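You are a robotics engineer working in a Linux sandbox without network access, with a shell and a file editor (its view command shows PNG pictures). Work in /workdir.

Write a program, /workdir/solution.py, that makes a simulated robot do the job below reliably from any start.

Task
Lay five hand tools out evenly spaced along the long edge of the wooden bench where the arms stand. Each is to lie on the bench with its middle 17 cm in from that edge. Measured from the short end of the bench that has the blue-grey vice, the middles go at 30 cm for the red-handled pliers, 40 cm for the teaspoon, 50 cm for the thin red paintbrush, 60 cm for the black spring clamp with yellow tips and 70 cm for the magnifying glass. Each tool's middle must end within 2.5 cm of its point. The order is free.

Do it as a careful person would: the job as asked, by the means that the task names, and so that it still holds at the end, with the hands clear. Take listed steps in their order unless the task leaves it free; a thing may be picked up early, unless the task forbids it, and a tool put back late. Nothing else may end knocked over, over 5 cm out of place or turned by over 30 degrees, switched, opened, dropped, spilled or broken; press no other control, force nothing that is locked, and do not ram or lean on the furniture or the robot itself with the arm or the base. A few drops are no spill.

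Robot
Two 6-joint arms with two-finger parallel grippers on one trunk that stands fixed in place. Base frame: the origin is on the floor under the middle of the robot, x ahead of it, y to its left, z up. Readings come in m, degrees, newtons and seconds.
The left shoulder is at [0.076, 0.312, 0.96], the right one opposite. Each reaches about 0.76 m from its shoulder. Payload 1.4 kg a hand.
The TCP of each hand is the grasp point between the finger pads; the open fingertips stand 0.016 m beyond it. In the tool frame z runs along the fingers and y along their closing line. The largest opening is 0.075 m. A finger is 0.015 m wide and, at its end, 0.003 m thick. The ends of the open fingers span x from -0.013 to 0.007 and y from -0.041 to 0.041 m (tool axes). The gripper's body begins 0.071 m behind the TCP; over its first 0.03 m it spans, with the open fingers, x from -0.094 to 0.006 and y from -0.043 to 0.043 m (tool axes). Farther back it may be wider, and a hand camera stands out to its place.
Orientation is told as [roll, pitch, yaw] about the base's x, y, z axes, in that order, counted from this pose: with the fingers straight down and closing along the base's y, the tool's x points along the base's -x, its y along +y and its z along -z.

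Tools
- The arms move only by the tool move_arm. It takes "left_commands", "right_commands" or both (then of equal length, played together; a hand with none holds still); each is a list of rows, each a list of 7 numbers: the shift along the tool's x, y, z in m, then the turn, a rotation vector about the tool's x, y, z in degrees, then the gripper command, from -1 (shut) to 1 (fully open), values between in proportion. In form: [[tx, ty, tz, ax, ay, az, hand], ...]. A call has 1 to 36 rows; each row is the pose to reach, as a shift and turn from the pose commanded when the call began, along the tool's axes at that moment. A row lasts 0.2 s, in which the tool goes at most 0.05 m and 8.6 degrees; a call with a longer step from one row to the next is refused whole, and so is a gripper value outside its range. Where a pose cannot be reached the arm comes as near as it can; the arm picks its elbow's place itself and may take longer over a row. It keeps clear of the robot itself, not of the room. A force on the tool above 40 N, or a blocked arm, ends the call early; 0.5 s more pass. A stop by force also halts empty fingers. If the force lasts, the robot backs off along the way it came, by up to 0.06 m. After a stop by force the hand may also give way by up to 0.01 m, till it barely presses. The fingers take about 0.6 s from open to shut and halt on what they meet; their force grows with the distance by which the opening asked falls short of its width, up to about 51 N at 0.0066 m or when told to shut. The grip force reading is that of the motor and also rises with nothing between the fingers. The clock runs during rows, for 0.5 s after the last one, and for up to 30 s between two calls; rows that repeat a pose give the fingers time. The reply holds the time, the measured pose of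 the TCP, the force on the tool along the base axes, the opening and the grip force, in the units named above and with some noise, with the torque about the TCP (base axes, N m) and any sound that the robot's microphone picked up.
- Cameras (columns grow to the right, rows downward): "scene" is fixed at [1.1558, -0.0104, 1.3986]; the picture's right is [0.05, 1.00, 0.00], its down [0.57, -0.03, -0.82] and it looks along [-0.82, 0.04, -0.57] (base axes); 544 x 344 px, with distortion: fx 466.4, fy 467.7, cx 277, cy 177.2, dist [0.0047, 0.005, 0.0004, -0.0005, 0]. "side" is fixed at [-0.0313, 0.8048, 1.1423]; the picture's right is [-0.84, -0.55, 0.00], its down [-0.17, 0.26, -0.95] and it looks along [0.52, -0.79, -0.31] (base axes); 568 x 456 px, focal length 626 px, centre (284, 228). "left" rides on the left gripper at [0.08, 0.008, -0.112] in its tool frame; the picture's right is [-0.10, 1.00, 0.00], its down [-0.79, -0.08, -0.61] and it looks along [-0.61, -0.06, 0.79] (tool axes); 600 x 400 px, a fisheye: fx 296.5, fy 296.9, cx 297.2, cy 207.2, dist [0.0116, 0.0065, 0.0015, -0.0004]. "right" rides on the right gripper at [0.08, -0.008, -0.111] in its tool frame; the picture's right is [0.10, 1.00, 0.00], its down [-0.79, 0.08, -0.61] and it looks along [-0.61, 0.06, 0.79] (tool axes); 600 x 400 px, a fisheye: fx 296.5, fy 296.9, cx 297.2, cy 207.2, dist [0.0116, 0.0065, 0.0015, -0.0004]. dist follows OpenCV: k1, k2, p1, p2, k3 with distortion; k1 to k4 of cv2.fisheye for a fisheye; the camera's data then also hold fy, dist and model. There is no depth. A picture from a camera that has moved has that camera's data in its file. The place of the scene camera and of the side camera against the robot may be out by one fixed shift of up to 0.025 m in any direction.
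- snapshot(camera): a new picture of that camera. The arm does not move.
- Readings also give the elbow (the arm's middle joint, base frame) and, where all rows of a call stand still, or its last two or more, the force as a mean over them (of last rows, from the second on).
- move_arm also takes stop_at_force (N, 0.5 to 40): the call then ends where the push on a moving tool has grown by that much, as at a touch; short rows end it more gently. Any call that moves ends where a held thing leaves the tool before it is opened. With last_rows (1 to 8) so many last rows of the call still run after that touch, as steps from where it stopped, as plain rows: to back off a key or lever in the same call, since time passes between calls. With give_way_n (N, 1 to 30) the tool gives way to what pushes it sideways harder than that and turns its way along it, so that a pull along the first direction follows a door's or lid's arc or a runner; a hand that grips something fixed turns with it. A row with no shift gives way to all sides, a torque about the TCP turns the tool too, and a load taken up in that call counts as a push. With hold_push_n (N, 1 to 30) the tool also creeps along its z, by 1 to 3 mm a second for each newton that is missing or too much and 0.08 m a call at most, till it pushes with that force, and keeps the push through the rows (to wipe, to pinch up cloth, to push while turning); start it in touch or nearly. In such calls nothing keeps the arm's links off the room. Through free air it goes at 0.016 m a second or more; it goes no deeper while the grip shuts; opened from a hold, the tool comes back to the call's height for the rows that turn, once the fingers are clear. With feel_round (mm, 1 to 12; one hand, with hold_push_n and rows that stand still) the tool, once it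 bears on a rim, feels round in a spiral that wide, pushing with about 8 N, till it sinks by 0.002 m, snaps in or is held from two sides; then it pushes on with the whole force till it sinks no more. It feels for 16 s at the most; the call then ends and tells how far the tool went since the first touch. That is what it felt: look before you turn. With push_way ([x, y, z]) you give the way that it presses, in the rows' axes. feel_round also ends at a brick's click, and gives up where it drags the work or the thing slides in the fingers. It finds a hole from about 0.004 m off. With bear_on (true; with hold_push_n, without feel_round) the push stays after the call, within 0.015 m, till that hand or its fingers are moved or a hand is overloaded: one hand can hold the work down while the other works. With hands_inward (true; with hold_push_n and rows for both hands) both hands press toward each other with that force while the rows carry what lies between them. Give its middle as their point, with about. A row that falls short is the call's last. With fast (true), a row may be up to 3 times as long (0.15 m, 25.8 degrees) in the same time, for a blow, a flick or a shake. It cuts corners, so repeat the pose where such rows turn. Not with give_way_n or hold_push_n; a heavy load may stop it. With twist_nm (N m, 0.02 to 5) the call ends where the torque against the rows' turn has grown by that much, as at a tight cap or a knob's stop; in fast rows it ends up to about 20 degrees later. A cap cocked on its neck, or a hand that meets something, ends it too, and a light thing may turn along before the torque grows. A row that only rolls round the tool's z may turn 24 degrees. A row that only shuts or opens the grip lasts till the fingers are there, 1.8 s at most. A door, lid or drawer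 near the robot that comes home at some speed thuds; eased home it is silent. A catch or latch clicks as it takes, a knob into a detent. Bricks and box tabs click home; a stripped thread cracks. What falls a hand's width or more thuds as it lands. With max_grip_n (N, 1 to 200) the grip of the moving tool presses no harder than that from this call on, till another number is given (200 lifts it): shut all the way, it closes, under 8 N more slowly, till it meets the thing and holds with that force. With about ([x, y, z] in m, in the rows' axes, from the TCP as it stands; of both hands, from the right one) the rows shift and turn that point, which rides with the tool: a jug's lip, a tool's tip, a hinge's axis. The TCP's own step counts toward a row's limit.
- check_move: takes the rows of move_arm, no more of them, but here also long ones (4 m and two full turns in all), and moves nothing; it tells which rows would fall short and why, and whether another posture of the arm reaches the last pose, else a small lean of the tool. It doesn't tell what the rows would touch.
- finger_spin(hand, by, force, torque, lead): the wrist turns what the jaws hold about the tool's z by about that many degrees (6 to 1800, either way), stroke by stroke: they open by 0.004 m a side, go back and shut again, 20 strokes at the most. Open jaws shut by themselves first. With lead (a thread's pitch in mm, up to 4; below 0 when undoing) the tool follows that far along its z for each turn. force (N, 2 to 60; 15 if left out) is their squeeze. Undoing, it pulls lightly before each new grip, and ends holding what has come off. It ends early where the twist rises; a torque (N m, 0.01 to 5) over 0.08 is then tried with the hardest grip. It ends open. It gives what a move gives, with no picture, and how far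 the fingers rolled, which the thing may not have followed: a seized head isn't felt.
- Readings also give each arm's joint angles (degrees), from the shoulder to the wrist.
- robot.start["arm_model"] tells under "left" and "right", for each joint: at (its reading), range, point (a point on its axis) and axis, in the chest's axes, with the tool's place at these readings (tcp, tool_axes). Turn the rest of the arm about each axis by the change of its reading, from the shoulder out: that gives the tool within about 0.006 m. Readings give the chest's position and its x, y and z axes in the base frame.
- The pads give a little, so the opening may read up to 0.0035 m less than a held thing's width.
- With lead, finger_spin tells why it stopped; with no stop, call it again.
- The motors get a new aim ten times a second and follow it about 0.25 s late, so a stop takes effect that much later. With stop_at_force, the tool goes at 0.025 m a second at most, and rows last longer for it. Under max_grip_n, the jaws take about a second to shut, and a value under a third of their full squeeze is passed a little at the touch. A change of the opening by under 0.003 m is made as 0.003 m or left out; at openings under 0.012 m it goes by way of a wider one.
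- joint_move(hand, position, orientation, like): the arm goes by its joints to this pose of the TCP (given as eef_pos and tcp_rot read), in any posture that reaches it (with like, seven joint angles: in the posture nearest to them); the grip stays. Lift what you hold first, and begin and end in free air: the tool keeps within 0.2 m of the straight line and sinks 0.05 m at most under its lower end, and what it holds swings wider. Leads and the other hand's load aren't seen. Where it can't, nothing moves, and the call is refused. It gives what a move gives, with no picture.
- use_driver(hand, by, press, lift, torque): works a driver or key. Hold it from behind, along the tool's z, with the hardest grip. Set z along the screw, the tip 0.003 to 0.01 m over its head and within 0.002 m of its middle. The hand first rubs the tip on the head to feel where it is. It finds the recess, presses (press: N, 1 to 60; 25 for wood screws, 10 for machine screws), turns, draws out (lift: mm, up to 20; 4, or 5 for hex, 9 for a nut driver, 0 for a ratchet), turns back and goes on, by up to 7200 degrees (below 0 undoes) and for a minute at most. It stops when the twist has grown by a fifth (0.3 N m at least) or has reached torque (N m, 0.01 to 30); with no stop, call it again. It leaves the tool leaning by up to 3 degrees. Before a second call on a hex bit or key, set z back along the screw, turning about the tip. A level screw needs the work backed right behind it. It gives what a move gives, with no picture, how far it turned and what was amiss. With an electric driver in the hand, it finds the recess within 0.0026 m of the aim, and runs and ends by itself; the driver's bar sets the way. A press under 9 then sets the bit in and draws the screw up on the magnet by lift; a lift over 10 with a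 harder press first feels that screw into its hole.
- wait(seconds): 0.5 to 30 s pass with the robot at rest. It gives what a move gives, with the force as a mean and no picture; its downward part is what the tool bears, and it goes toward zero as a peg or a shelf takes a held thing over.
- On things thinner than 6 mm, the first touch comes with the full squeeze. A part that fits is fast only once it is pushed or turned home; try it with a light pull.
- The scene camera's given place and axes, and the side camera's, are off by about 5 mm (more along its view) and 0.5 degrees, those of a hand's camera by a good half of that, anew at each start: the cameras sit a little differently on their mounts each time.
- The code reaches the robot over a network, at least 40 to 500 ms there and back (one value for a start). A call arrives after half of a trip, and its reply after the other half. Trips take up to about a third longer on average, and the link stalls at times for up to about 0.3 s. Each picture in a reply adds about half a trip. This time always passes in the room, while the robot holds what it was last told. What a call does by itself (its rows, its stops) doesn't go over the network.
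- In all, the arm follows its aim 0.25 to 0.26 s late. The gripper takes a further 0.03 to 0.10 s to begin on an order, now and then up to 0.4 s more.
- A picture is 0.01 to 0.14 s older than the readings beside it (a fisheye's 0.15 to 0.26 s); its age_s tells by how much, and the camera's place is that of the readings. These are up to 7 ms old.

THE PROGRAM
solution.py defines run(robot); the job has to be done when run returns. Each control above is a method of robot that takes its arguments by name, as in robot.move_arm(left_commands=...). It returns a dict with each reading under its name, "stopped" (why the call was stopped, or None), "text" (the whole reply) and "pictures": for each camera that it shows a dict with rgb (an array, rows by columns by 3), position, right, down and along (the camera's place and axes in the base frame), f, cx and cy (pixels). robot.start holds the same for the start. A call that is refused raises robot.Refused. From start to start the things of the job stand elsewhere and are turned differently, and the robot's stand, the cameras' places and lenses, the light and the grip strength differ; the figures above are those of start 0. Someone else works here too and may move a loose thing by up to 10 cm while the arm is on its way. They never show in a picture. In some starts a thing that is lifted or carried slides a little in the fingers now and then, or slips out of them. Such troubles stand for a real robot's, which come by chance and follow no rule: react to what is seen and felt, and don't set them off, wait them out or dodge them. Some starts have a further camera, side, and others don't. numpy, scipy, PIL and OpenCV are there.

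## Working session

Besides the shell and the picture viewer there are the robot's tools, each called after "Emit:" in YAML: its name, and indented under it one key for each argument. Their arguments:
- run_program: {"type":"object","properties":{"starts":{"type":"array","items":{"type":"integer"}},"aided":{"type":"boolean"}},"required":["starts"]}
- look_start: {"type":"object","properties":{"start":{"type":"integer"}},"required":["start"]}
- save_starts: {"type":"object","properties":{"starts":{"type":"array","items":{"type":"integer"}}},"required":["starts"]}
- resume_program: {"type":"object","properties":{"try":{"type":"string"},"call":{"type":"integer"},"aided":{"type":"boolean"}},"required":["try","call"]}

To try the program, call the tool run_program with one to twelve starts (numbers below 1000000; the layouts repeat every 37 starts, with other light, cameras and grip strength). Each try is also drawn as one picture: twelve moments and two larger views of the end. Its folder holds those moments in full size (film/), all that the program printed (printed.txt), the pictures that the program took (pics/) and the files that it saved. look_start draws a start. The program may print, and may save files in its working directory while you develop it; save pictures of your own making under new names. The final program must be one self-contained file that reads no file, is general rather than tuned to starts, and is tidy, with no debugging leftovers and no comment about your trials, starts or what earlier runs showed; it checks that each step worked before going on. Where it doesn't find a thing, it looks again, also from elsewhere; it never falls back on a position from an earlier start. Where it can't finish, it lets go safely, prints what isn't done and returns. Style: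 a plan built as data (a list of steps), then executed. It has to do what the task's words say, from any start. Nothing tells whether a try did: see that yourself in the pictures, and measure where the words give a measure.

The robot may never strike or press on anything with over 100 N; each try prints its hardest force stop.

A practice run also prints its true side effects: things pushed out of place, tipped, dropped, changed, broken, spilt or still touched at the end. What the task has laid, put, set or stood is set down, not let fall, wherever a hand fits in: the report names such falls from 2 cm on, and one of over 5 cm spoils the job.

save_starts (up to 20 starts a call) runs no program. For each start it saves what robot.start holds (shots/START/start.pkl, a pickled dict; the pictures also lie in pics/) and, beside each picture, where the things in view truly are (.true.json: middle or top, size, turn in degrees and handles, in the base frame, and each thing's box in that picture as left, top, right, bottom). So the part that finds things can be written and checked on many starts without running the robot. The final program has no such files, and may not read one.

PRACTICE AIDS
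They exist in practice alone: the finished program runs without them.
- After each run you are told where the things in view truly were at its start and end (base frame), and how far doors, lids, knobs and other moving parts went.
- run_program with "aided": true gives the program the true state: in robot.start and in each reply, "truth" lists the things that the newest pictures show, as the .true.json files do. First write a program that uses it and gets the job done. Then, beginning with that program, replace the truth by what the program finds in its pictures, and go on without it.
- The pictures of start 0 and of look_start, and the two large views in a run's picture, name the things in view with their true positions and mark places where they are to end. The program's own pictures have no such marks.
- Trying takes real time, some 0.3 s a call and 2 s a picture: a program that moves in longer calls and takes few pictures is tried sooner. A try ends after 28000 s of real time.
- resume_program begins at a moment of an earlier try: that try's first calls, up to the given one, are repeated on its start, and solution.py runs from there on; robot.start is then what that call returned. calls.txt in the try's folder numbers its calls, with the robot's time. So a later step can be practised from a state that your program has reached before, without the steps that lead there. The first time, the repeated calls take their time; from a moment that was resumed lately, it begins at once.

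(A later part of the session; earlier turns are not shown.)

```bash
cd /workdir && cmp final_v2.py solution.py && ls runs | tail -20 && ls runs/022_start88825 && cat runs/022_start88825/printed.txt && cat runs/022_start88825/calls.txt | cut -c1-260 | head -120
```

```text
018_start27
018_start28
018_start29
018_start30
018_start31
019_start18
019_start19
019_start26
020_start26
021_start32
021_start33
021_start34
021_start35
021_start36
022_start11126
022_start22214
022_start3708
022_start44401
022_start7406
022_start88825
calls.txt
film
film.png
pics
printed.txt
solution.py
Looking again: no pliers at the expected place.
Looking again: the left arm was stopped: stopped in row 1 (left hand): the force on the tool passed its limit at 40 N (the readings are from after the stop); the commanded pose is now the measured one.
Done: all five tools lie in the row.
1 1.8 s move_arm
2 4.1 s move_arm
3 5.2 s move_arm
4 5.4 s snapshot
5 6.7 s move_arm
6 6.8 s snapshot
7 8.5 s move_arm
8 11.4 s move_arm
9 11.6 s snapshot
10 13.4 s move_arm
11 13.6 s snapshot
12 15.4 s move_arm
13 15.5 s snapshot
14 17.3 s move_arm
15 17.6 s snapshot
16 19.1 s move_arm
17 20.6 s move_arm
18 23.6 s move_arm
19 23.8 s snapshot
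20 25.6 s move_arm
21 25.7 s snapshot
22 27.5 s move_arm
23 27.7 s snapshot
24 29.5 s move_arm
25 29.6 s snapshot
26 31.2 s move_arm
27 54.7 s move_arm
28 54.9 s snapshot
29 57.3 s move_arm
30 58.4 s move_arm
31 58.6 s snapshot
32 60.6 s move_arm
33 62.7 s move_arm
34 64.2 s move_arm
35 67.3 s move_arm
36 67.5 s snapshot
37 69.7 s move_arm
38 69.8 s snapshot
39 72.0 s move_arm
40 72.2 s snapshot
41 74.3 s move_arm
42 74.5 s snapshot
43 76.2 s move_arm
44 77.7 s move_arm
45 80.7 s move_arm
46 80.9 s snapshot
47 83.1 s move_arm
48 83.2 s snapshot
49 85.6 s move_arm
50 85.8 s snapshot
51 87.9 s move_arm
52 88.1 s snapshot
53 89.9 s move_arm
54 104.3 s move_arm
55 104.5 s snapshot
56 106.9 s move_arm
57 108.0 s move_arm
58 108.2 s snapshot
59 110.3 s move_arm
60 111.3 s move_arm
61 112.5 s move_arm
62 113.3 s move_arm
63 114.2 s move_arm
64 115.1 s move_arm
65 116.0 s move_arm
66 116.9 s move_arm
67 117.8 s move_arm
68 119.5 s move_arm
69 121.1 s move_arm
70 122.4 s move_arm
71 124.3 s move_arm
72 125.6 s move_arm
73 127.0 s move_arm
74 128.3 s move_arm
75 129.3 s move_arm
76 130.2 s move_arm
77 131.2 s move_arm
78 132.0 s move_arm
79 132.9 s move_arm
80 133.8 s move_arm
81 135.5 s move_arm
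82 137.2 s move_arm
83 138.4 s move_arm
84 139.9 s move_arm
85 140.1 s snapshot
86 142.8 s move_arm
87 143.0 s snapshot
88 145.2 s move_arm
89 145.3 s snapshot
90 147.1 s move_arm
91 148.2 s move_arm
92 149.3 s move_arm
93 150.2 s move_arm
94 151.0 s move_arm
95 151.9 s move_arm
96 152.8 s move_arm
97 153.7 s move_arm
98 154.6 s move_arm
99 155.5 s move_arm
100 157.2 s move_arm
101 158.9 s move_arm
102 160.1 s move_arm
103 161.6 s move_arm
104 163.3 s move_arm
105 164.8 s move_arm
106 166.0 s move_arm
107 167.3 s move_arm
108 168.4 s move_arm
109 169.3 s move_arm
110 170.2 s move_arm
111 171.1 s move_arm
112 172.1 s move_arm
113 173.8 s move_arm
114 175.6 s move_arm
115 177.1 s move_arm
116 178.3 s move_arm
117 180.6 s move_arm
118 182.5 s move_arm
119 185.0 s move_arm
120 185.2 s snapshot
```

```bash
cd /workdir && cat solution.py | sed -n 1,420p
```

```text
"""Lay five hand tools out in a row along the front edge of the bench.

The hand cameras survey the bench. Its wood grain ties the pictures together, which gives the
bench's edges and what the arms' readings are off by. The tools are found by shape and colour.
From that a list of steps is built and executed. Each step checks its outcome, and a failed check
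leads to a new survey and a new list. The job is done when a survey leaves no step to do.

Lengths are in metres and angles in radians, except where a table says otherwise.
"""
from collections import namedtuple
from contextlib import suppress
from itertools import combinations, cycle, islice, product

import cv2
import numpy as np
from scipy import fft, ndimage
from scipy.optimize import least_squares
from scipy.spatial.transform import Rotation

MM, DEG = 0.001, np.pi / 180
TOP = 0.75                  # level of the bench in the map; the survey refers the arms to it
ROW_DEPTH = 0.17            # from the front edge to the tools' middles
TOLERANCE = 0.017           # the task's 25 mm, less what the measuring may be off by
OPEN = 0.075                # widest opening of a hand
EMPTY = 0.0008              # shut fingers that read less than this hold nothing


class Setback(Exception):
    """A step did not turn out as planned."""


# ---------------------------------------------------------------- small helpers

Pose = namedtuple('Pose', 'p R')
FINGERS_DOWN = np.diag([-1.0, 1.0, -1.0])


def unit(angle):
    return np.array([np.cos(angle), np.sin(angle)])


def turn2(angle):
    return np.array([unit(angle), unit(angle + np.pi / 2)]).T


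def wrap(angle, period=2 * np.pi):
    return (angle + period / 2) % period - period / 2


def spin(vector):
    return Rotation.from_rotvec(vector).as_matrix()


def rotvec(matrix):
    return Rotation.from_matrix(matrix).as_rotvec()


def blur(image, sigma):
    return cv2.GaussianBlur(image, (0, 0), sigma)


def ramp(values, low, high):
    return np.clip((values - low) / (high - low), 0, 1)


def hand_pose(position, yaw, tilt):
    """A hand that faces along yaw, with its fingers tilted forward from straight down."""
    return Pose(np.array(position, float), Rotation.from_euler('yz', [-tilt, yaw]).as_matrix() @ FINGERS_DOWN)


def shifted(pose, shift):
    return Pose(pose.p + shift, pose.R)


def corrected(pose, error):
    return Pose(pose.p + error[:3], spin(error[3:]) @ pose.R)


def gap(pose, target):
    """Shift and turn from a pose to another, along the base axes."""
    return np.r_[target.p - pose.p, rotvec(target.R @ pose.R.T)]


# ---------------------------------------------------------------- arms

class Arm:
    """One arm, with a running estimate of how far its true pose lies from its readings."""

    JOINTS = [0, 1, 3, 4, 5, 6]     # those of the seven readings that move
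    ELBOW = 2                       # its place among them
    JOINT_ERROR = np.array([0.35, 0.3, 0.3, 1.3, 1.2, 2.0]) * DEG
    CYCLIC_ERROR = 0.25 * DEG
    HAND_ERROR = np.r_[[2.5 * MM] * 3, [0.4 * DEG] * 3]
    BASE_ERROR = np.array([3, 3, 6]) * MM
    JOINT_SCATTER = 0.1 * DEG
    HAND_SCATTER = np.r_[[0.4 * MM] * 3, [0.1 * DEG] * 3]
    TERMS = 27

    def __init__(self, robot, side):
        self.robot, self.side = robot, side
        self.sign = 1 if side == 'left' else -1
        model = robot.start['arm_model'][side]
        chest, chest_axes = np.array(robot.start['chest position']), np.array(robot.start['chest axes'])
        self.zero = np.radians(model['at'])[self.JOINTS]
        self.limits = np.radians(model['range'])[self.JOINTS]
        self.pivots = chest + np.array(model['point'])[self.JOINTS] @ chest_axes
        self.axes = np.array(model['axis'])[self.JOINTS] @ chest_axes
        self.hand = Pose(chest + model['tcp'] @ chest_axes, spin(rotvec((model['tool_axes'] @ chest_axes).T)))
        self.bias, self.doubt = np.zeros(self.TERMS), np.eye(self.TERMS)
        self.opening, self.finger_offset = OPEN, 0.0
        self.read(robot.start)

    def read(self, reply):
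        turn = Rotation.from_euler('xyz', reply[f'{self.side}_tcp_rot'], degrees=True).as_matrix()
        self.reading = Pose(np.array(reply[f'{self.side}_eef_pos']), turn @ FINGERS_DOWN)
        self.joints = np.radians(reply[f'{self.side}_joint angles'])[self.JOINTS]
        self.width = reply[f'{self.side}_gripper_width']

    def forward(self, joints):
        """The hand's pose at these joint angles, and its Jacobian."""
        R, t, pivots, axes = np.eye(3), np.zeros(3), [], []
        for turn, pivot, axis in zip(spin(self.axes * (joints - self.zero)[:, None]), self.pivots, self.axes):
            pivots.append(R @ pivot + t)
            axes.append(R @ axis)
            t, R = t + R @ (pivot - turn @ pivot), R @ turn
        pose = Pose(R @ self.hand.p + t, R @ self.hand.R)
        return pose, np.hstack([np.cross(axes, pose.p - pivots), axes]).T

    def error_model(self, joints):
        """How the bias terms, and the scatter from pose to pose, show as an error of the hand."""
        pose, J = self.forward(joints)
        terms = np.hstack([J * self.JOINT_ERROR, J * np.sin(joints) * self.CYCLIC_ERROR,
                           J * np.cos(joints) * self.CYCLIC_ERROR, np.kron(np.eye(2), pose.R) * self.HAND_ERROR,
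                           np.eye(6, 3) * self.BASE_ERROR])
        return terms, J @ J.T * self.JOINT_SCATTER ** 2 + np.diag(self.HAND_SCATTER ** 2)

    def error(self, joints):
        across = self.forward(joints)[0].R[:, 1]
        return self.error_model(joints)[0] @ self.bias + np.r_[self.finger_offset * across, 0, 0, 0]

    @property
    def pose(self):
        return corrected(self.reading, self.error(self.joints))

    def posture(self, target, margin=3 * DEG):
        """Joint angles that put the hand at the target, or None if it is out of reach."""
        joints, aim = self.zero, target
        for _ in range(25):
            pose, J = self.forward(joints)
            miss = gap(pose, aim)
            if np.abs(miss).max() < 0.5 * MM:
                if aim is not target:
                    return joints
                aim = corrected(target, -self.error(joints))
                miss = gap(pose, aim)
            step = np.linalg.solve(J.T @ J + 1e-5 * np.eye(6), J.T @ miss)
            step /= max(1, np.abs(step).max() / 0.6)
            joints = np.clip(joints + step, self.limits[:, 0] + margin, self.limits[:, 1] - margin)
        return None

    def reaches(self, target):
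        return self.posture(target) is not None

    def send(self, change=np.zeros(6), pace=0.04, rest=1):
        """Shift and turn the hand's command by this change, then let the arm settle."""
        shift, turn = change.reshape(2, 3) @ self.reading.R
        turn = np.degrees(turn)
        count = int(np.ceil(max(np.linalg.norm(shift) / pace, np.linalg.norm(turn) / (200 * pace), 1)))
        if count + rest > 36:
            self.send(change / 2, pace, 0)
            return self.send(change / 2, pace, rest)
        rows = [[*map(float, np.r_[shift, turn] * min(1, row / count)), 2 * self.opening / OPEN - 1]
                for row in range(1, count + rest + 1)]
        try:
            reply = self.robot.move_arm(**{f'{self.side}_commands': rows})
        except self.robot.Refused as refusal:
            raise Setback(f'a move of the {self.side} arm was refused: {refusal}') from refusal
        self.read(reply)
        if reply['stopped']:
            raise Setback(f'the {self.side} arm was stopped: {reply["stopped"]}')

    def move(self, target, pace=0.04, within=0.02):
        """Go straight to the target; the soft joints are nudged on till the readings agree."""
        joints = self.posture(target, 0)
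        if joints is None:
            raise Setback(f'a pose is out of the {self.side} arm\'s reach')
        aim = corrected(target, -self.error(joints))
        for share in (1, 1, 0.8, 0.8, 0.8):
            self.send(gap(self.reading, aim) * share, pace)
            miss = np.abs(gap(self.reading, aim) * [1, 1, min(1, within / 0.006), 0.1, 0.1, 0.1]).max()
            if miss < within:
                return
        if miss > within + 0.005:
            raise Setback(f'the {self.side} hand stays {miss / MM:.0f} mm off its aim')

    def set_fingers(self, opening):
        self.opening = float(np.clip(opening, 0, OPEN))
        self.send(rest=3)

    def touch_down(self, target, beyond=0.012):
        """Lower the hand onto the target in shrinking steps, till it stops following; tells whether it did."""
        stalled = 0
        while self.pose.p[2] > target.p[2] - beyond:
            before, change = self.reading.p[2], gap(self.pose, target)
            height = -change[2]
            step = np.clip(0.5 * (height - 0.002), 0.003, 0.012)
            change *= 0.6 if height > 0.004 else 0
            self.send(np.r_[change[:2], -step, change[3:]], 0.006, rest=0)
            sunk = before - self.reading.p[2]
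            stalled = stalled + step - sunk if sunk < 0.4 * step else 0
            if stalled > np.clip(1.5 * height, 0.004, 0.018):       # the joints also stick in free air
                return True
        return False


# ---------------------------------------------------------------- pictures

MAP_ORIGIN, MAP_SHAPE = np.array([0.10, -0.90]), (800, 1800)    # a grid of 1 mm cells on the bench


def cell_point(cells):
    return MAP_ORIGIN + np.asarray(cells) * MM


def point_cell(points):
    return (np.asarray(points) - MAP_ORIGIN) / MM


class View:
    """A picture from a hand's camera, with the camera's pose."""

    FINGER = [(0.007, 0.018, 0.004), (-0.005, 0.018, 0.004), (0.012, -0.055, 0.02), (-0.094, -0.066, 0.016)]
    PALM = list(product((-0.094, 0.008), (-0.055, 0.055), (-0.062, -0.12)))
    OFFSETS = np.arange(-8, 8.1, 0.5) * MM

    def __init__(self, arm):
        self.arm, self.tcp = arm, arm.reading.p
        self.picture = picture = arm.robot.snapshot(camera=arm.side)['pictures'][arm.side]
        self.rgb = picture['rgb']
        axes = np.array([picture['right'], picture['down'], picture['along']]).T
        self.reading = Pose(np.array(picture['position']), spin(rotvec(axes)))
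        self.terms, self.scatter = arm.error_model(arm.joints)
        self.correct(np.zeros(6))
        self.clear, self.finger_edges = self.unobstructed(), self.finger_contrast()
        self.correct(self.terms @ arm.bias)

    def correct(self, error):
        """Place the camera for this error of the hand's pose."""
        turn = spin(error[3:])
        self.C, self.R = self.tcp + error[:3] + turn @ (self.reading.p - self.tcp), turn @ self.reading.R

    def unobstructed(self):
        """The pixels within the lens's circle that the hand itself does not cover."""
        height, width = self.rgb.shape[:2]
        clear = cv2.circle(np.zeros((height, width), np.uint8), (width // 2, height // 2), int(0.54 * width), 1, -1)
        fingers = [[(x, self.arm.finger_offset + side * (self.arm.width / 2 + y), z)
                    for x, z, thick in self.FINGER for y in (-0.0015, thick)] for side in (-1, 1)]
        share = np.linspace(0, 1, 8)[:, None, None, None]
        for corners in map(np.array, fingers + [self.PALM]):
            points = (corners[:, None] * share + corners * (1 - share)).reshape(-1, 3)
            pixels = self.project(self.tcp + points @ self.arm.reading.R.T)
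            cv2.fillConvexPoly(clear, cv2.convexHull(pixels.round().astype(np.int32)), 0)
        return clear

    def finger_contrast(self):
        """How sharply the fingers' inner edges show, for each of the offsets along their closing line."""
        light = np.log(self.rgb.mean(-1, dtype=np.float32) + 12)
        edge = np.linspace((-0.009, 0, 0.012), (-0.022, 0, 0), 12)
        contrast = 0
        for side, outward in product((-1, 1), (-1, 1)):
            across = self.OFFSETS + side * (self.arm.width / 2 + outward * 0.0012)
            pixels = self.project(self.tcp + (edge + across[:, None, None] * (0, 1, 0)) @ self.arm.reading.R.T)
            contrast -= outward * cv2.remap(light, pixels, None, cv2.INTER_LINEAR).mean(1)
        return contrast

    def project(self, points):
        """Pixels of points, by the fisheye model."""
        picture = self.picture
        local = ((points - self.C) @ self.R).astype(np.float32)
        radius = np.hypot(local[..., 0], local[..., 1]) + 1e-9
        angle = np.arctan2(radius, local[..., 2])
        scale = angle * np.polyval(np.float32([*picture['dist'][::-1], 1]), angle * angle) / radius
        return np.stack([local[..., 0] * scale * picture['f'] + picture['cx'],
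                         local[..., 1] * scale * picture['fy'] + picture['cy']], -1).astype(np.float32)

    def rays(self, points):
        """Directions, in the camera's axes, to these points of the bench."""
        return (np.c_[points, np.full(len(points), TOP)] - self.C) @ self.R

    def hits(self, rays):
        """Where such rays meet the bench."""
        rays = rays @ self.R.T
        return self.C[:2] + rays[:, :2] * (TOP - self.C[2]) / rays[:, 2:]


class Overhead:
    """A view redrawn as from straight above, true to scale at one level, on a window of the map."""

    def __init__(self, view, level=TOP, bench=None):
        self.foot, self.height = view.C[:2].copy(), float(view.C[2] - level)
        reach = np.clip(2.6 * self.height, 0.3, 0.5)
        low, high = (np.clip(point_cell(self.foot + corner), 0, MAP_SHAPE).astype(int)
                     for corner in ((-0.1, -0.85 * reach), (reach, 0.85 * reach)))
        self.low, self.window = low, tuple(map(slice, low, high))
        self.points = np.float32(cell_point(np.moveaxis(np.mgrid[self.window], 0, -1)))
        pixels = np.vstack([view.project(np.insert(rows, 2, level, -1)) for rows in np.array_split(self.points, 8)])
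        self.rgb = cv2.remap(view.rgb.astype(np.float32), pixels, None, cv2.INTER_CUBIC).clip(0, 255)
        self.seen = cv2.erode(cv2.remap(view.clear, pixels, None, cv2.INTER_NEAREST), np.ones((5, 5))) > 0
        offsets = self.points - np.float32(self.foot)
        if bench:
            self.seen &= bench.covers(self.foot + offsets * (view.C[2] - TOP) / self.height)
        self.slope = np.hypot(offsets[..., 0], offsets[..., 1]) / self.height
        pixel_size = self.height * (1 + self.slope ** 2) / view.picture['f']
        self.sharpness = (self.seen / np.hypot(pixel_size / MM, 0.7) ** 4).astype(np.float32)
        red, green, blue = np.moveaxis(np.log(blur(self.rgb, 0.7) + 12), -1, 0)
        self.colour = np.dstack([(red + green + blue) / 3, red - green, green - blue])
        self.wood = self.background()

    def background(self):
        """Lightness, redness and yellowness of the wood about each cell."""
        small, seen = blur(self.colour, 2)[2::5, 2::5], self.seen[2::5, 2::5]
        if seen.any():
            small = small[tuple(ndimage.distance_transform_edt(~seen, return_distances=False, return_indices=True))]
        zero, gain = np.float32([2.4, -0.6, -0.6]), np.float32([78, 200, 200])
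        small = cv2.medianBlur(((small - zero) * gain).clip(0, 255).astype(np.uint8), 21) / gain + zero
        return cv2.resize(blur(small, 1.5), self.seen.shape[::-1])

    def on_map(self, values):
        whole = np.zeros(MAP_SHAPE, values.dtype)
        whole[self.window] = values
        return whole

    def grain(self):
        """The fine pattern of the bare wood, and where it is seen."""
        plain = (np.abs(self.colour - self.wood) < (0.28, 0.1, 0.1)).all(-1) & self.seen & (self.slope < 2.2)
        plain &= (self.wood > (3.9, -0.09, -0.09)).all(-1)      # not the dark blue floor
        mask = cv2.erode(plain.astype(np.float32), np.ones((9, 9)))
        fine, coarse = (blur(self.colour[..., 0] * mask, sigma) / (blur(mask, sigma) + 1e-3) for sigma in (1, 5))
        return self.on_map(np.float16(np.clip(fine - coarse, -0.06, 0.06) * mask)), self.on_map(mask > 0)

    def edge(self, axis, sign, xs, ys):
        """Points of the straight edge within these ranges where the wood begins, going along +-axis."""
        red = cv2.medianBlur(self.rgb[..., 0].astype(np.uint8), 31).astype(np.float32)
        rise = sign * np.gradient(blur(red, 1.2), axis=axis) / (cv2.dilate(red, np.ones((9, 9))) + 20)
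        x, y = np.moveaxis(self.points, -1, 0)
        rise *= ndimage.minimum_filter(self.seen, 9) & (self.slope < 1.6)
        rise *= (xs[0] < x) & (x < xs[1]) & (ys[0] < y) & (y < ys[1])
        rise, points = rise.swapaxes(0, axis)[:, ::10], self.points.swapaxes(0, axis)[:, ::10]
        points = points[rise.argmax(0), np.arange(rise.shape[1])][rise.max(0) > 0.045].astype(float)
        best = points[:0]
        for slant in np.arange(-8, 8, 0.25) * DEG if len(points) else ():
            across = points[:, axis] - slant * points[:, 1 - axis]
            agree = np.abs(across - across[:, None]) < 1.5 * MM
            best = max(best, points[agree[agree.sum(1).argmax()]], key=len)
        return best if len(best) >= 10 else best[:0]


def match_grain(grain, mask, other, other_mask, span):
    """Where patches of one grain lie in another: points, their counterparts, and weights for the gaps."""
    half, found = np.array([20, 30]), []
    shared = cv2.blur(np.float32(mask & other_mask), tuple(2 * half[::-1]))
    for i, j in np.argwhere(shared[60:-60:26, 60:-60:40] > 0.6) * (26, 40) + 60:
        patch, around = (image[i - h:i + h, j - w:j + w] for image, (h, w) in ((grain, half), (other, half + span)))
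        fit = cv2.matchTemplate(np.float32(around), np.float32(patch), cv2.TM_CCORR_NORMED).astype(float)
        k, m = np.unravel_index(fit.argmax(), fit.shape)
        if fit[k, m] < 0.35 or min(k, m) < 1 or max(k, m) >= 2 * span:
            continue
        near = fit[k - 1:k + 2, m - 1:m + 2]
        slope = np.array([near[2, 1] - near[0, 1], near[1, 2] - near[1, 0]]) / 2
        cross = (near[0, 2] + near[2, 0] - near[0, 0] - near[2, 2]) / 4
        bend = np.array([[near[:, 1] @ (-1, 2, -1), cross], [cross, near[1] @ (-1, 2, -1)]])
        if np.linalg.eigvalsh(bend)[0] < 1e-3:
            continue
        shift = (k - span, m - span) + np.clip(np.linalg.solve(bend, slope), -1, 1)
        spread = (np.linalg.inv(bend) * 0.16 * (1.05 - fit[k, m]) + 0.3 * np.eye(2)) * MM ** 2
        found.append((cell_point((i, j)), cell_point((i, j) + shift), np.linalg.cholesky(np.linalg.inv(spread)).T))
    return [np.array(column) for column in zip(*found)] if len(found) >= 4 else None


def weighed(weights, gaps):
    """Residuals of matched points, with outliers toned down."""
    return np.arcsinh(np.einsum('nij,nj->ni', weights, gaps)).ravel()


# ---------------------------------------------------------------- the bench

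class Bench:
    """The bench's edges and its grain, worked out from overlapping views together with the arms' errors."""

    # Rounds of matching: how far a patch may be off (mm), how far apart two views may be, whether of different arms.
    ROUNDS = [(30, 0.22, False), (14, 0.22, False), (20, 0.22, True), (6, 0.38, True)]

    def __init__(self, views, front):
        fronts = [(view, view.rays(Overhead(view).edge(0, 1, (front - 0.06, front + 0.06), (-1, 1)))) for view in views]
        if sum(len(rays) for _, rays in fronts) < 40:
            raise Setback('the front edge of the bench is not in sight')
        blue_grey, self.side, ends, end = max(self.short_end(views, front, side) for side in (1, -1))
        if blue_grey < 200:
            raise Setback('the end of the bench with the vice is not in sight')
        self.corner, self.yaw = np.array([front, end]), 0.0
        self.adjust(views, fronts, ends)
        self.grain, total = np.zeros((2, *MAP_SHAPE), np.float32)
        for view in views:
            overhead = Overhead(view, TOP, self)
            grain, mask = overhead.grain()
            weight = overhead.on_map(overhead.sharpness) * mask
            self.grain += grain * weight
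            total += weight
        self.grain, self.grain_mask = self.grain / (total + 1e-9), total > 0

    @staticmethod
    def short_end(views, front, side):
        """How much of the vice's blue-grey shows at this side's end; the side, rays to that edge and roughly its y."""
        sightings = []
        for view in views:
            overhead = Overhead(view)
            edge = overhead.edge(1, -side, (front + 0.02, front + 0.25), sorted((0.2 * side, side)))
            if len(edge):
                end, (x, y) = np.median(edge[:, 1]), np.moveaxis(overhead.points, -1, 0)
                inside = overhead.seen & (x > front + 0.04) & (np.abs(side * (end - y) - 0.14) < 0.11)
```

```bash
cd /workdir && cat solution.py | sed -n 420,800p
```

```text
                inside = overhead.seen & (x > front + 0.04) & (np.abs(side * (end - y) - 0.14) < 0.11)
                tint = overhead.colour[inside][:, 1:].sum(1)
                sightings.append((view, view.rays(edge), end, (tint < np.median(tint) - 0.3).sum() if len(tint) else 0))
        if not sightings:
            return 0, side, [], None
        end = max(sightings, key=lambda sighting: len(sighting[1]))[2]
        sightings = [sighting for sighting in sightings if abs(sighting[2] - end) < 0.04]
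        return sum(sighting[3] for sighting in sightings), side, [sighting[:2] for sighting in sightings], end

    @staticmethod
    def links(views, span, apart, across_arms):
        """For pairs of views, their rays to the same patches of grain."""
        grains, links = {view: Overhead(view).grain() for view in views}, []
        for a, b in combinations(views, 2):
            if (across_arms or a.arm is b.arm) and np.linalg.norm(a.C - b.C) < apart:
                found = match_grain(*grains[a], *grains[b], span)
                if found:
                    links.append((a, a.rays(found[0]), b, b.rays(found[1]), found[2]))
        return links

    def adjust(self, views, fronts, ends):
        """Fit the arms' biases, each view's own error and the two edges to the pictures."""
        arms = list(dict.fromkeys(view.arm for view in views))
        roots = [np.linalg.cholesky(view.scatter) for view in views]
        rough, count = self.corner, Arm.TERMS * len(arms)
        height = np.mean([view.C[2] - TOP for view in views])

        def residuals(x, links):
            self.corner, self.yaw = rough + 0.05 * x[-2:], 0.05 * x[-3]
            for arm, bias in zip(arms, x[:count].reshape(len(arms), -1)):
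                arm.bias = bias.copy()
            for view, root, own in zip(views, roots, x[count:-3].reshape(-1, 6)):
                view.correct(view.terms @ view.arm.bias + root @ own)
            scale = height / np.mean([view.C[2] - TOP for view in views])
            parts = [weighed(weights * scale, a.hits(rays_a) - b.hits(rays_b))
                     for a, rays_a, b, rays_b, weights in links]
            parts += [np.arcsinh(self.measure(view.hits(rays))[axis] / 0.004)
                      for axis, edges in enumerate((fronts, ends)) for view, rays in edges]
            return np.concatenate([x] + parts)

        x = np.zeros(count + 6 * len(views) + 3)
        for limits in self.ROUNDS:
            links = self.links(views, *limits)
            fit = least_squares(residuals, x, args=(links,), max_nfev=40, ftol=1e-5)
            x = fit.x
            residuals(x, links)
        off_edge = [np.median(np.abs(self.measure(view.hits(rays))[0])) for view, rays in fronts if len(rays)]
        if len(links) < len(views) - 1 or np.median(off_edge) > 0.003:
            raise Setback('the pictures of the bench do not fit together')
        doubt = np.linalg.inv(fit.jac.T @ fit.jac)
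        for arm, block in zip(arms, np.arange(count).reshape(len(arms), -1)):
            arm.doubt = doubt[np.ix_(block, block)]

    def measure(self, points):
        """Distances of points from the front edge and from the vice end."""
        local = (points - self.corner) @ turn2(self.yaw)
        return local[..., 0], -self.side * local[..., 1]

    def point(self, depth, along):
        return self.corner + turn2(self.yaw) @ (depth, -self.side * along)

    def miss(self, tool, place):
        """How far a tool's middle is from its point in the row, at the worst."""
        return np.linalg.norm(tool.middles(place) - self.point(ROW_DEPTH, tool.along), axis=1).max()

    def laid(self, tool, place):
        square = abs(wrap(place.yaw - self.yaw, np.pi)) < 12 * DEG
        return square and self.miss(tool, place) < TOLERANCE and not place.fallen

    def covers(self, points):
        return np.minimum(*self.measure(points)) > 0.003

    def look(self, arm):
        """Take a picture, place it by the grain, and learn from that what the arm's readings are off by."""
        view = View(arm)
        expected = view.terms @ arm.bias
        spread = view.terms @ arm.doubt @ view.terms.T + view.scatter
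        root, x, fit = np.linalg.cholesky(spread), np.zeros(6), None

        def residuals(x, rays, points, weights):
            view.correct(expected + root @ x)
            return np.r_[x, weighed(weights, view.hits(rays) - points)]

        for span in (14, 4):
            found = match_grain(*Overhead(view, TOP, self).grain(), self.grain, self.grain_mask, span)
            if found:
                fit = least_squares(residuals, x, args=(view.rays(found[0]), *found[1:]))
                x = fit.x
                view.correct(expected + root @ x)
        if fit:
            gain = arm.doubt @ view.terms.T @ np.linalg.inv(spread) @ root
            arm.bias = arm.bias + gain @ x
            arm.doubt = arm.doubt - gain @ (np.eye(6) - np.linalg.inv(fit.jac.T @ fit.jac)) @ gain.T
        return view


# ---------------------------------------------------------------- the tools

COLOURS = dict(red=1, yellow=2, black=3, grey=4)
TOOL_LEVEL = TOP + 0.008
# A tool's middle, the way from its head to its handle, how far it stands open if it has a free hinge,
# and whether it fell there instead of being set down.
Place = namedtuple('Place', 'xy yaw spread fallen', defaults=[0, False])


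def alike(place, other, distance, angle):
    return np.linalg.norm(place.xy - other.xy) < distance and abs(wrap(place.yaw - other.yaw)) < angle


class Tool:
    """A tool's point in the row, its shape, the cues that tell it, and where it may be gripped.

    The shape is one half of the tool, in mm: coloured chains of ellipsoids, each given as
    (along, across, height, radius, half height). The halves may spread about a hinge. The middle
    of a tool of two halves can be read as that of the whole or as that of one half, which lies
    half_middle across from it; both are to be in place.
    """

    def __init__(self, name, along, parts, cues, least, grips, half_middle=0, hinge=None):
        self.name, self.along, self.cues, self.least = name, along, cues, least
        self.grips, self.half_middle = np.array(grips) * MM, np.array([0, half_middle * MM])
        self.hinge = np.array([hinge or 0, 0]) * MM
        self.parts, self.balls = {}, {}
        for spread in np.arange(0, 43 if hinge else 1, 7) * DEG:
            half = [(colour, np.array(chain) * MM) for colour, chain in parts]
            half = [(colour, np.c_[self.swung(chain[:, :2], spread), chain[:, 2:]]) for colour, chain in half]
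            self.parts[spread] = [(colour, chain * (1, side, 1, 1, 1)) for colour, chain in half for side in (1, -1)]
            self.balls[spread] = np.vstack([np.linspace(a, b, 2 + int(np.linalg.norm(b - a) / 0.008))
                                            for _, chain in self.parts[spread] for a, b in zip(chain, chain[1:])])

    def swung(self, points, spread):
        return self.hinge + (points - self.hinge) @ turn2(spread / 2).T

    def middles(self, place):
        return place.xy + np.array([(0, 0), self.swung(self.half_middle, place.spread)]) @ turn2(place.yaw).T

    def discs(self, place):
        """The tool's footprint, as rows of x, y and radius."""
        balls = self.balls[place.spread]
        return np.c_[place.xy + balls[:, :2] @ turn2(place.yaw).T, balls[:, 3]]

    def width(self, grip, spread=0):
        balls = self.balls[spread]
        return 2 * (balls[:, 1] + balls[:, 3])[np.abs(balls[:, 0] - grip) < 0.01].max()

    def draw(self, place, lean, cell):
        """Masks by colour of the tool as an Overhead shows it; lean is the shift per height there."""
        size, fine = 2 * int(0.115 / cell) + 1, 3
        labels = np.zeros((size * fine, size * fine), np.uint8)
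        circle = unit(np.linspace(0, 2 * np.pi, 16, endpoint=False)).T
        leaning = (circle @ lean)[:, None]
        for colour, chain in self.parts[place.spread]:
            radius, half = chain[:, 3, None, None], chain[:, 4, None, None]
            centres = chain[:, :2] @ turn2(place.yaw).T + np.outer(TOP + chain[:, 2] - TOOL_LEVEL, lean)
            rims = (radius ** 2 * circle + half ** 2 * leaning * lean) / np.hypot(radius, half * leaning)
            rims = (((centres[:, None] + rims)[..., ::-1] / cell + size / 2) * fine * 16 - 8).round().astype(np.int32)
            for pair in zip(rims, rims[1:]):
                cv2.fillConvexPoly(labels, cv2.convexHull(np.vstack(pair)), COLOURS[colour], shift=4)
        return {colour: cv2.resize(np.float32(labels == COLOURS[colour]), (size, size), interpolation=cv2.INTER_AREA)
                for colour in dict(self.parts[0])}

    def template(self, place, lean, cell):
        """Weights on the cue maps that sum to a high score where the tool lies."""
        masks = self.draw(place, lean, cell)
        body = sum(masks.values())
        outside = (1 - 2 * blur(body, 0.0015 / cell)).clip(0)
        weights = {}
        for name, weight in self.cues.items():
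            if name == 'edge':
                gx, gy = np.gradient(blur(body, max(0.6, MM / cell)))
                scale = weight / (gx * gx + gy * gy).sum()
                weights['cos'], weights['sin'] = scale * (gx * gx - gy * gy), scale * 2 * gx * gy
            else:
                own = masks.get(name, body)
                around = blur(own, 0.006 / cell) * outside
                weights[name] = weight * (own / own.sum() - (weight > 0) * around / around.sum())
        return weights


# The more striking tools come first: each is wiped from the pictures before the next is sought.
TOOLS = [
    Tool('pliers', 0.30, grips=(0, 10, -8, 20, -20, -30), half_middle=8, hinge=-44,
         cues=dict(red=0.45, grey=0.2, edge=0.35), least=0.3, parts=[
             ('grey', [(-82, -2, 8, 3, 3), (-63, -6, 8, 6, 4), (-52, -4, 8, 7, 5)]),
             ('grey', [(-46, 0, 8, 12, 5), (-42, 0, 8, 12, 5)]),
             ('grey', [(-35, 5, 8, 5.5, 5), (-16, 12.5, 8, 5.5, 5)]),
             ('red', [(-8, 14.5, 8, 7, 8), (20, 19, 8, 6.5, 7.5), (50, 20.8, 8, 6.5, 7.5), (81, 20.7, 8, 6, 7)])]),
    Tool('spring clamp', 0.60, grips=(-32, -40, -25), half_middle=-21,
         cues=dict(yellow=0.5, black=0.15, edge=0.35), least=0.25, parts=[
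             ('black', [(-62, 10, 12, 5, 9), (-46, 18, 12, 5.5, 11), (-20, 20.5, 12, 5.5, 11), (0, 22.5, 12, 5.5, 11),
                        (30, 27.5, 12, 5.5, 11), (64, 35, 12, 4.5, 9)]),
             ('black', [(0, 0, 12, 7, 10), (0, 16, 12, 10, 6)]),
             ('yellow', [(-71, 4, 12, 5, 12), (-60, 4, 12, 5, 12)]),
             ('yellow', [(35, 39, 12, 5.5, 10), (72, 41.5, 12, 7, 12.5)])]),
    Tool('magnifying glass', 0.70, grips=(5, 15, 25),
         cues=dict(black=0.35, grey=0.35, edge=0.5), least=0.32, parts=[
             ('black', [(*((-53.5, 0) + 39 * unit(angle)), 7, 2.5, 6) for angle in np.linspace(0, np.pi, 13)]),
             ('black', [(-10, 0, 8, 6, 6), (15, 0, 8, 7, 7), (60, 0, 9, 9.5, 9.5), (86, 0, 9, 9.5, 9.5)])]),
    Tool('paintbrush', 0.50, grips=(-5, -20, 10, -35),
         cues=dict(red=0.4, grey=0.25, yellow=0.1, edge=0.3), least=0.4, parts=[
             ('yellow', [(-80, 0, 3, 0.8, 0.8), (-70, 0, 3, 2.7, 2.7), (-62, 0, 3, 2.3, 2.3)]),
             ('grey', [(-60, 0, 3, 2.3, 2.3), (-39, 0, 3, 2.8, 2.8)]),
             ('red', [(-36, 0, 3, 2.8, 2.8), (-10, 0, 3.4, 3.4, 3.4), (79, 0, 2, 1.8, 1.8)])]),
    Tool('teaspoon', 0.40, grips=(5, -5, 20),
         cues=dict(grey=0.4, glint=0.3, edge=0.4, red=-0.6), least=0.36, parts=[
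             ('grey', [(-26, 0, 11, 2, 1), (-10, 0, 13, 2, 1), (25, 0, 9, 3.5, 1), (66, 0, 2, 4, 1)]),
             ('grey', [(-63, 0, 8, 7, 1), (-53, 0, 7, 13, 4), (-46, 0, 7, 14.5, 5), (-39, 0, 8, 13, 4),
                       (-31, 0, 9, 7, 1)])]),
]


# ---------------------------------------------------------------- finding the tools

Fit = namedtuple('Fit', 'score seen place')


class Cues(Overhead):
    """Maps of the tools' colours, of edges and of bare wood, at the level of the tools."""

    def __init__(self, view, bench):
        super().__init__(view, TOOL_LEVEL, bench)
        light, red, yellow = np.moveaxis(self.colour - self.wood, -1, 0)
        gx, gy = np.gradient(blur(self.colour, 0.8) * np.float32([1, 2, 1.5]), axis=(0, 1))
        energy = blur(cv2.dilate((gx * gx + gy * gy).sum(-1), np.ones((5, 5))), 1) + 0.035 ** 2
        sparkle = blur(np.abs(blur(light, 0.7) - blur(light, 2.5)), 1.5)
        maps = dict(red=ramp(red, 0.08, 0.35), yellow=ramp(yellow - red, 0.12, 0.45),
                    black=ramp(-light - 2 * red, 0.15, 0.7) * (1 - ramp(red, 0.08, 0.35)),
                    grey=ramp(-red, 0.015, 0.09), glint=ramp(sparkle, 0.03, 0.12),
                    cos=(gx * gx - gy * gy).sum(-1) / energy, sin=2 * (gx * gy).sum(-1) / energy)
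        self.maps = {name: np.float16(values * self.seen) for name, values in maps.items()}
        self.bare = self.bare_wood()
        del self.rgb, self.colour, self.wood, self.points, self.slope       # bulky, and a survey keeps many cues

    def bare_wood(self):
        """Where this view shows plain wood, lit or in shadow."""
        below = self.seen & (self.slope < 0.8)
        typical = np.median(self.wood[below], 0) if below.any() else 0
        light, red, yellow = np.moveaxis(blur(self.colour, 2) - typical, -1, 0)
        plain = self.seen & (light > -0.9) & (light < 0.5) & (np.abs(red) < 0.12) & (np.abs(yellow) < 0.08)
        return cv2.morphologyEx(np.uint8(plain), cv2.MORPH_OPEN, np.ones((9, 9)))

    def sample(self, values, points):
        cells = np.float32(point_cell(points) - self.low)
        return cv2.remap(np.asarray(values, np.float32), cells[None, :, 1], cells[None, :, 0], cv2.INTER_LINEAR)[0]

    def lean(self, place):
        return (place.xy - self.foot) / self.height

    def scorer(self, tool, place):
        """A function that tells how well the tool fits at places near this one."""
        terms = []
        for name, kernel in tool.template(place, self.lean(place), MM).items():
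            cells = np.argwhere(np.abs(kernel) > 0.03 * np.abs(kernel).max())
            points = (cells - len(kernel) // 2) * MM @ turn2(place.yaw)
            terms.append((np.float32(self.maps[name]), points, kernel[tuple(cells.T)]))
        return lambda at: sum(self.sample(values, at.xy + points @ turn2(at.yaw).T) @ kernel
                              for values, points, kernel in terms)

    def share(self, values, tool, place):
        """The mean of a map over the tool's footprint."""
        return self.sample(values, tool.discs(place)[:, :2]).mean()

    def wipe(self, tool, place):
        """Clear the maps where this tool shows."""
        body = sum(tool.draw(place, self.lean(place), MM).values())
        row, column = point_cell(place.xy) - self.low - len(body) // 2
        offset = np.float32([[1, 0, column], [0, 1, row]])
        body = cv2.warpAffine(cv2.dilate(body, np.ones((7, 7))), offset, self.seen.shape[::-1])
        for values in self.maps.values():
            values *= 1 - body


def refine(cues, tool, place):
    """The best fit of a tool near a place, in the views that show it sharpest."""
    cues = sorted(cues, key=lambda cue: -cue.share(cue.sharpness, tool, place))[:3]
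    weights = np.array([cue.share(cue.sharpness, tool, place) for cue in cues]) + 1e-9
    weights /= weights.sum()
    scorers = [cue.scorer(tool, place) for cue in cues]

    def fit(at):
        return weights @ [scorer(at) for scorer in scorers], at

    moves = np.array([(1, 0, 0), (0, 1, 0), (0, 0, 1), (0, 0.5, 0.5), (0, 0.5, -0.5)])
    score, place = fit(place)
    for step in (0.004, 0.002, 0.001, 0.0005):
        for _ in range(4):
            best = max((fit(Place(place.xy + turn2(place.yaw) @ move[:2], place.yaw + move[2] / 0.06, place.spread))
                        for move in np.vstack([moves, -moves]) * step), key=lambda pair: pair[0])
            if best[0] <= score:
                break
            score, place = best
    seen = weights @ [cue.share(cue.seen, tool, place) for cue in cues]
    return Fit(score / max(seen, 0.7), seen, place)


def search(cues, tool, centre, extent, yaws):
    """The best fit of a tool whose middle lies within centre +- extent, at one of these yaws."""
    cell, border = 2 * MM, int(0.115 / (2 * MM))
    count = (2 * np.array(extent) / cell).astype(int) + 2 * border
    origin = np.array(centre) - extent - border * cell
    shape = [fft.next_fast_len(int(n), True) for n in count]

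    def coarse(values, cue):
        row, column = point_cell(origin) - cue.low
        return cv2.warpAffine(blur(values, 0.7), np.float32([[2, 0, column], [0, 2, row]]), shape[::-1],
                              flags=cv2.INTER_LINEAR | cv2.WARP_INVERSE_MAP)

    total = sum(coarse(cue.sharpness, cue) for cue in cues) + 1e-6
    spectra = {name: fft.rfft2(sum(coarse(cue.maps[name] * cue.sharpness, cue) for cue in cues) / total)
               for name in cues[0].maps}
    lean = np.mean([cue.lean(Place(centre, 0)) for cue in cues], 0) * (1, len(cues) == 1)
    peaks = []
    for yaw, spread in product(yaws, tool.parts):
        weights = tool.template(Place(centre, yaw, spread), lean, cell)
        spectrum = sum(spectra[name] * fft.rfft2(kernel, shape).conj() for name, kernel in weights.items())
        score = np.float32(fft.irfft2(spectrum, shape)[:count[0] - 2 * border, :count[1] - 2 * border])
        summits = np.argwhere(score >= cv2.dilate(score, np.ones((9, 9))))
        peaks += [(score[tuple(at)], Place(origin + (at + border) * cell, yaw, spread))
                  for at in summits[np.argsort(-score[tuple(summits.T)])[:3]]]
    places, fits = [place for _, place in sorted(peaks, key=lambda peak: -peak[0])], []
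    while places and len(fits) < 5:
        fits.append(refine(cues, tool, places[0]))
        places = [place for place in places if not alike(place, places[0], 0.02, 20 * DEG)]
    return max(fits, key=lambda fit: fit.score)


# ---------------------------------------------------------------- planning

TIP = 0.0175                # from the TCP down to the tips of tilted fingers
LIFT = 0.034                # how high a tool is carried
BACK_OFF = 0.08             # from where a tool is looked at, along the fingers
LANE = 0.13                 # the hands travel along the bench no farther in than this
CAMERA = np.array([0.08, 0, -0.112])        # the hand's camera in the tool frame
BODY_FRONT = 0.21           # with the hand at the bench, its camera meets the robot's body behind this x

Grasp = namedtuple('Grasp', 'arm along turn tilt opening')
Move = namedtuple('Move', 'cost tool grasp source target')
Step = namedtuple('Step', 'action move')


def grasp_pose(grasp, place, height=0):
    """The hand's pose for this grasp of a tool, with the fingertips that high over the bench."""
    xy = place.xy + grasp.along * unit(place.yaw)
    return hand_pose((*xy, TOP + TIP + height), place.yaw + grasp.turn, grasp.tilt)


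def look_pose(grasp, place):
    pose = grasp_pose(grasp, place)
    return shifted(pose, -BACK_OFF * pose.R[:, 2])


def hand_discs(grasp, place):
    """Footprints of the open fingers at the tools' level and of the palm above them."""
    pose = grasp_pose(grasp, place)
    fingers = np.array([(x, side * (grasp.opening / 2 + 0.004)) for x in (-0.012, -0.004, 0.004) for side in (-1, 1)])
    overhang = 0.094 * np.cos(grasp.tilt) - 0.071 * np.sin(grasp.tilt)
    palm = np.array(list(product((overhang - 0.01, 0), (-0.04, 0, 0.04))))
    return [np.c_[pose.p[:2] + points @ turn2(place.yaw + grasp.turn).T, np.full(len(points), radius)]
            for points, radius in ((fingers, 0.005), (palm, 0.01))]


def clearance(discs, others):
    return (np.linalg.norm(discs[:, None, :2] - others[:, :2], axis=-1) - discs[:, 2:] - others[:, 2]).min(initial=1)


def shortfall(room, wanted):
    return max(0, 1 - room / wanted)


class Planner:
    """Works out which hand takes which tool when, and where one is put aside if they block each other."""

    TILTS = np.array([28, 22, 34, 15, 40, 7, 48, 0]) * DEG      # of the fingers, in order of liking
    PLAYS = (0.03, 0.02, 0.013)                                 # by how much they open wider than the tool

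    def __init__(self, bench, arms, cues, places, failed):
        self.bench, self.arms, self.places, self.failed = bench, arms, places, failed
        self.known_strains, self.known_moves = {}, {}
        free = np.uint8(sum(cue.on_map(cue.bare) for cue in cues) > 0)
        before_bench = [bench.point(*corner) for corner in ((0.015, -1), (0.015, 2), (-1, 2), (-1, -1))]
        cv2.fillConvexPoly(free, point_cell(before_bench)[:, ::-1].astype(np.int32), 1)
```

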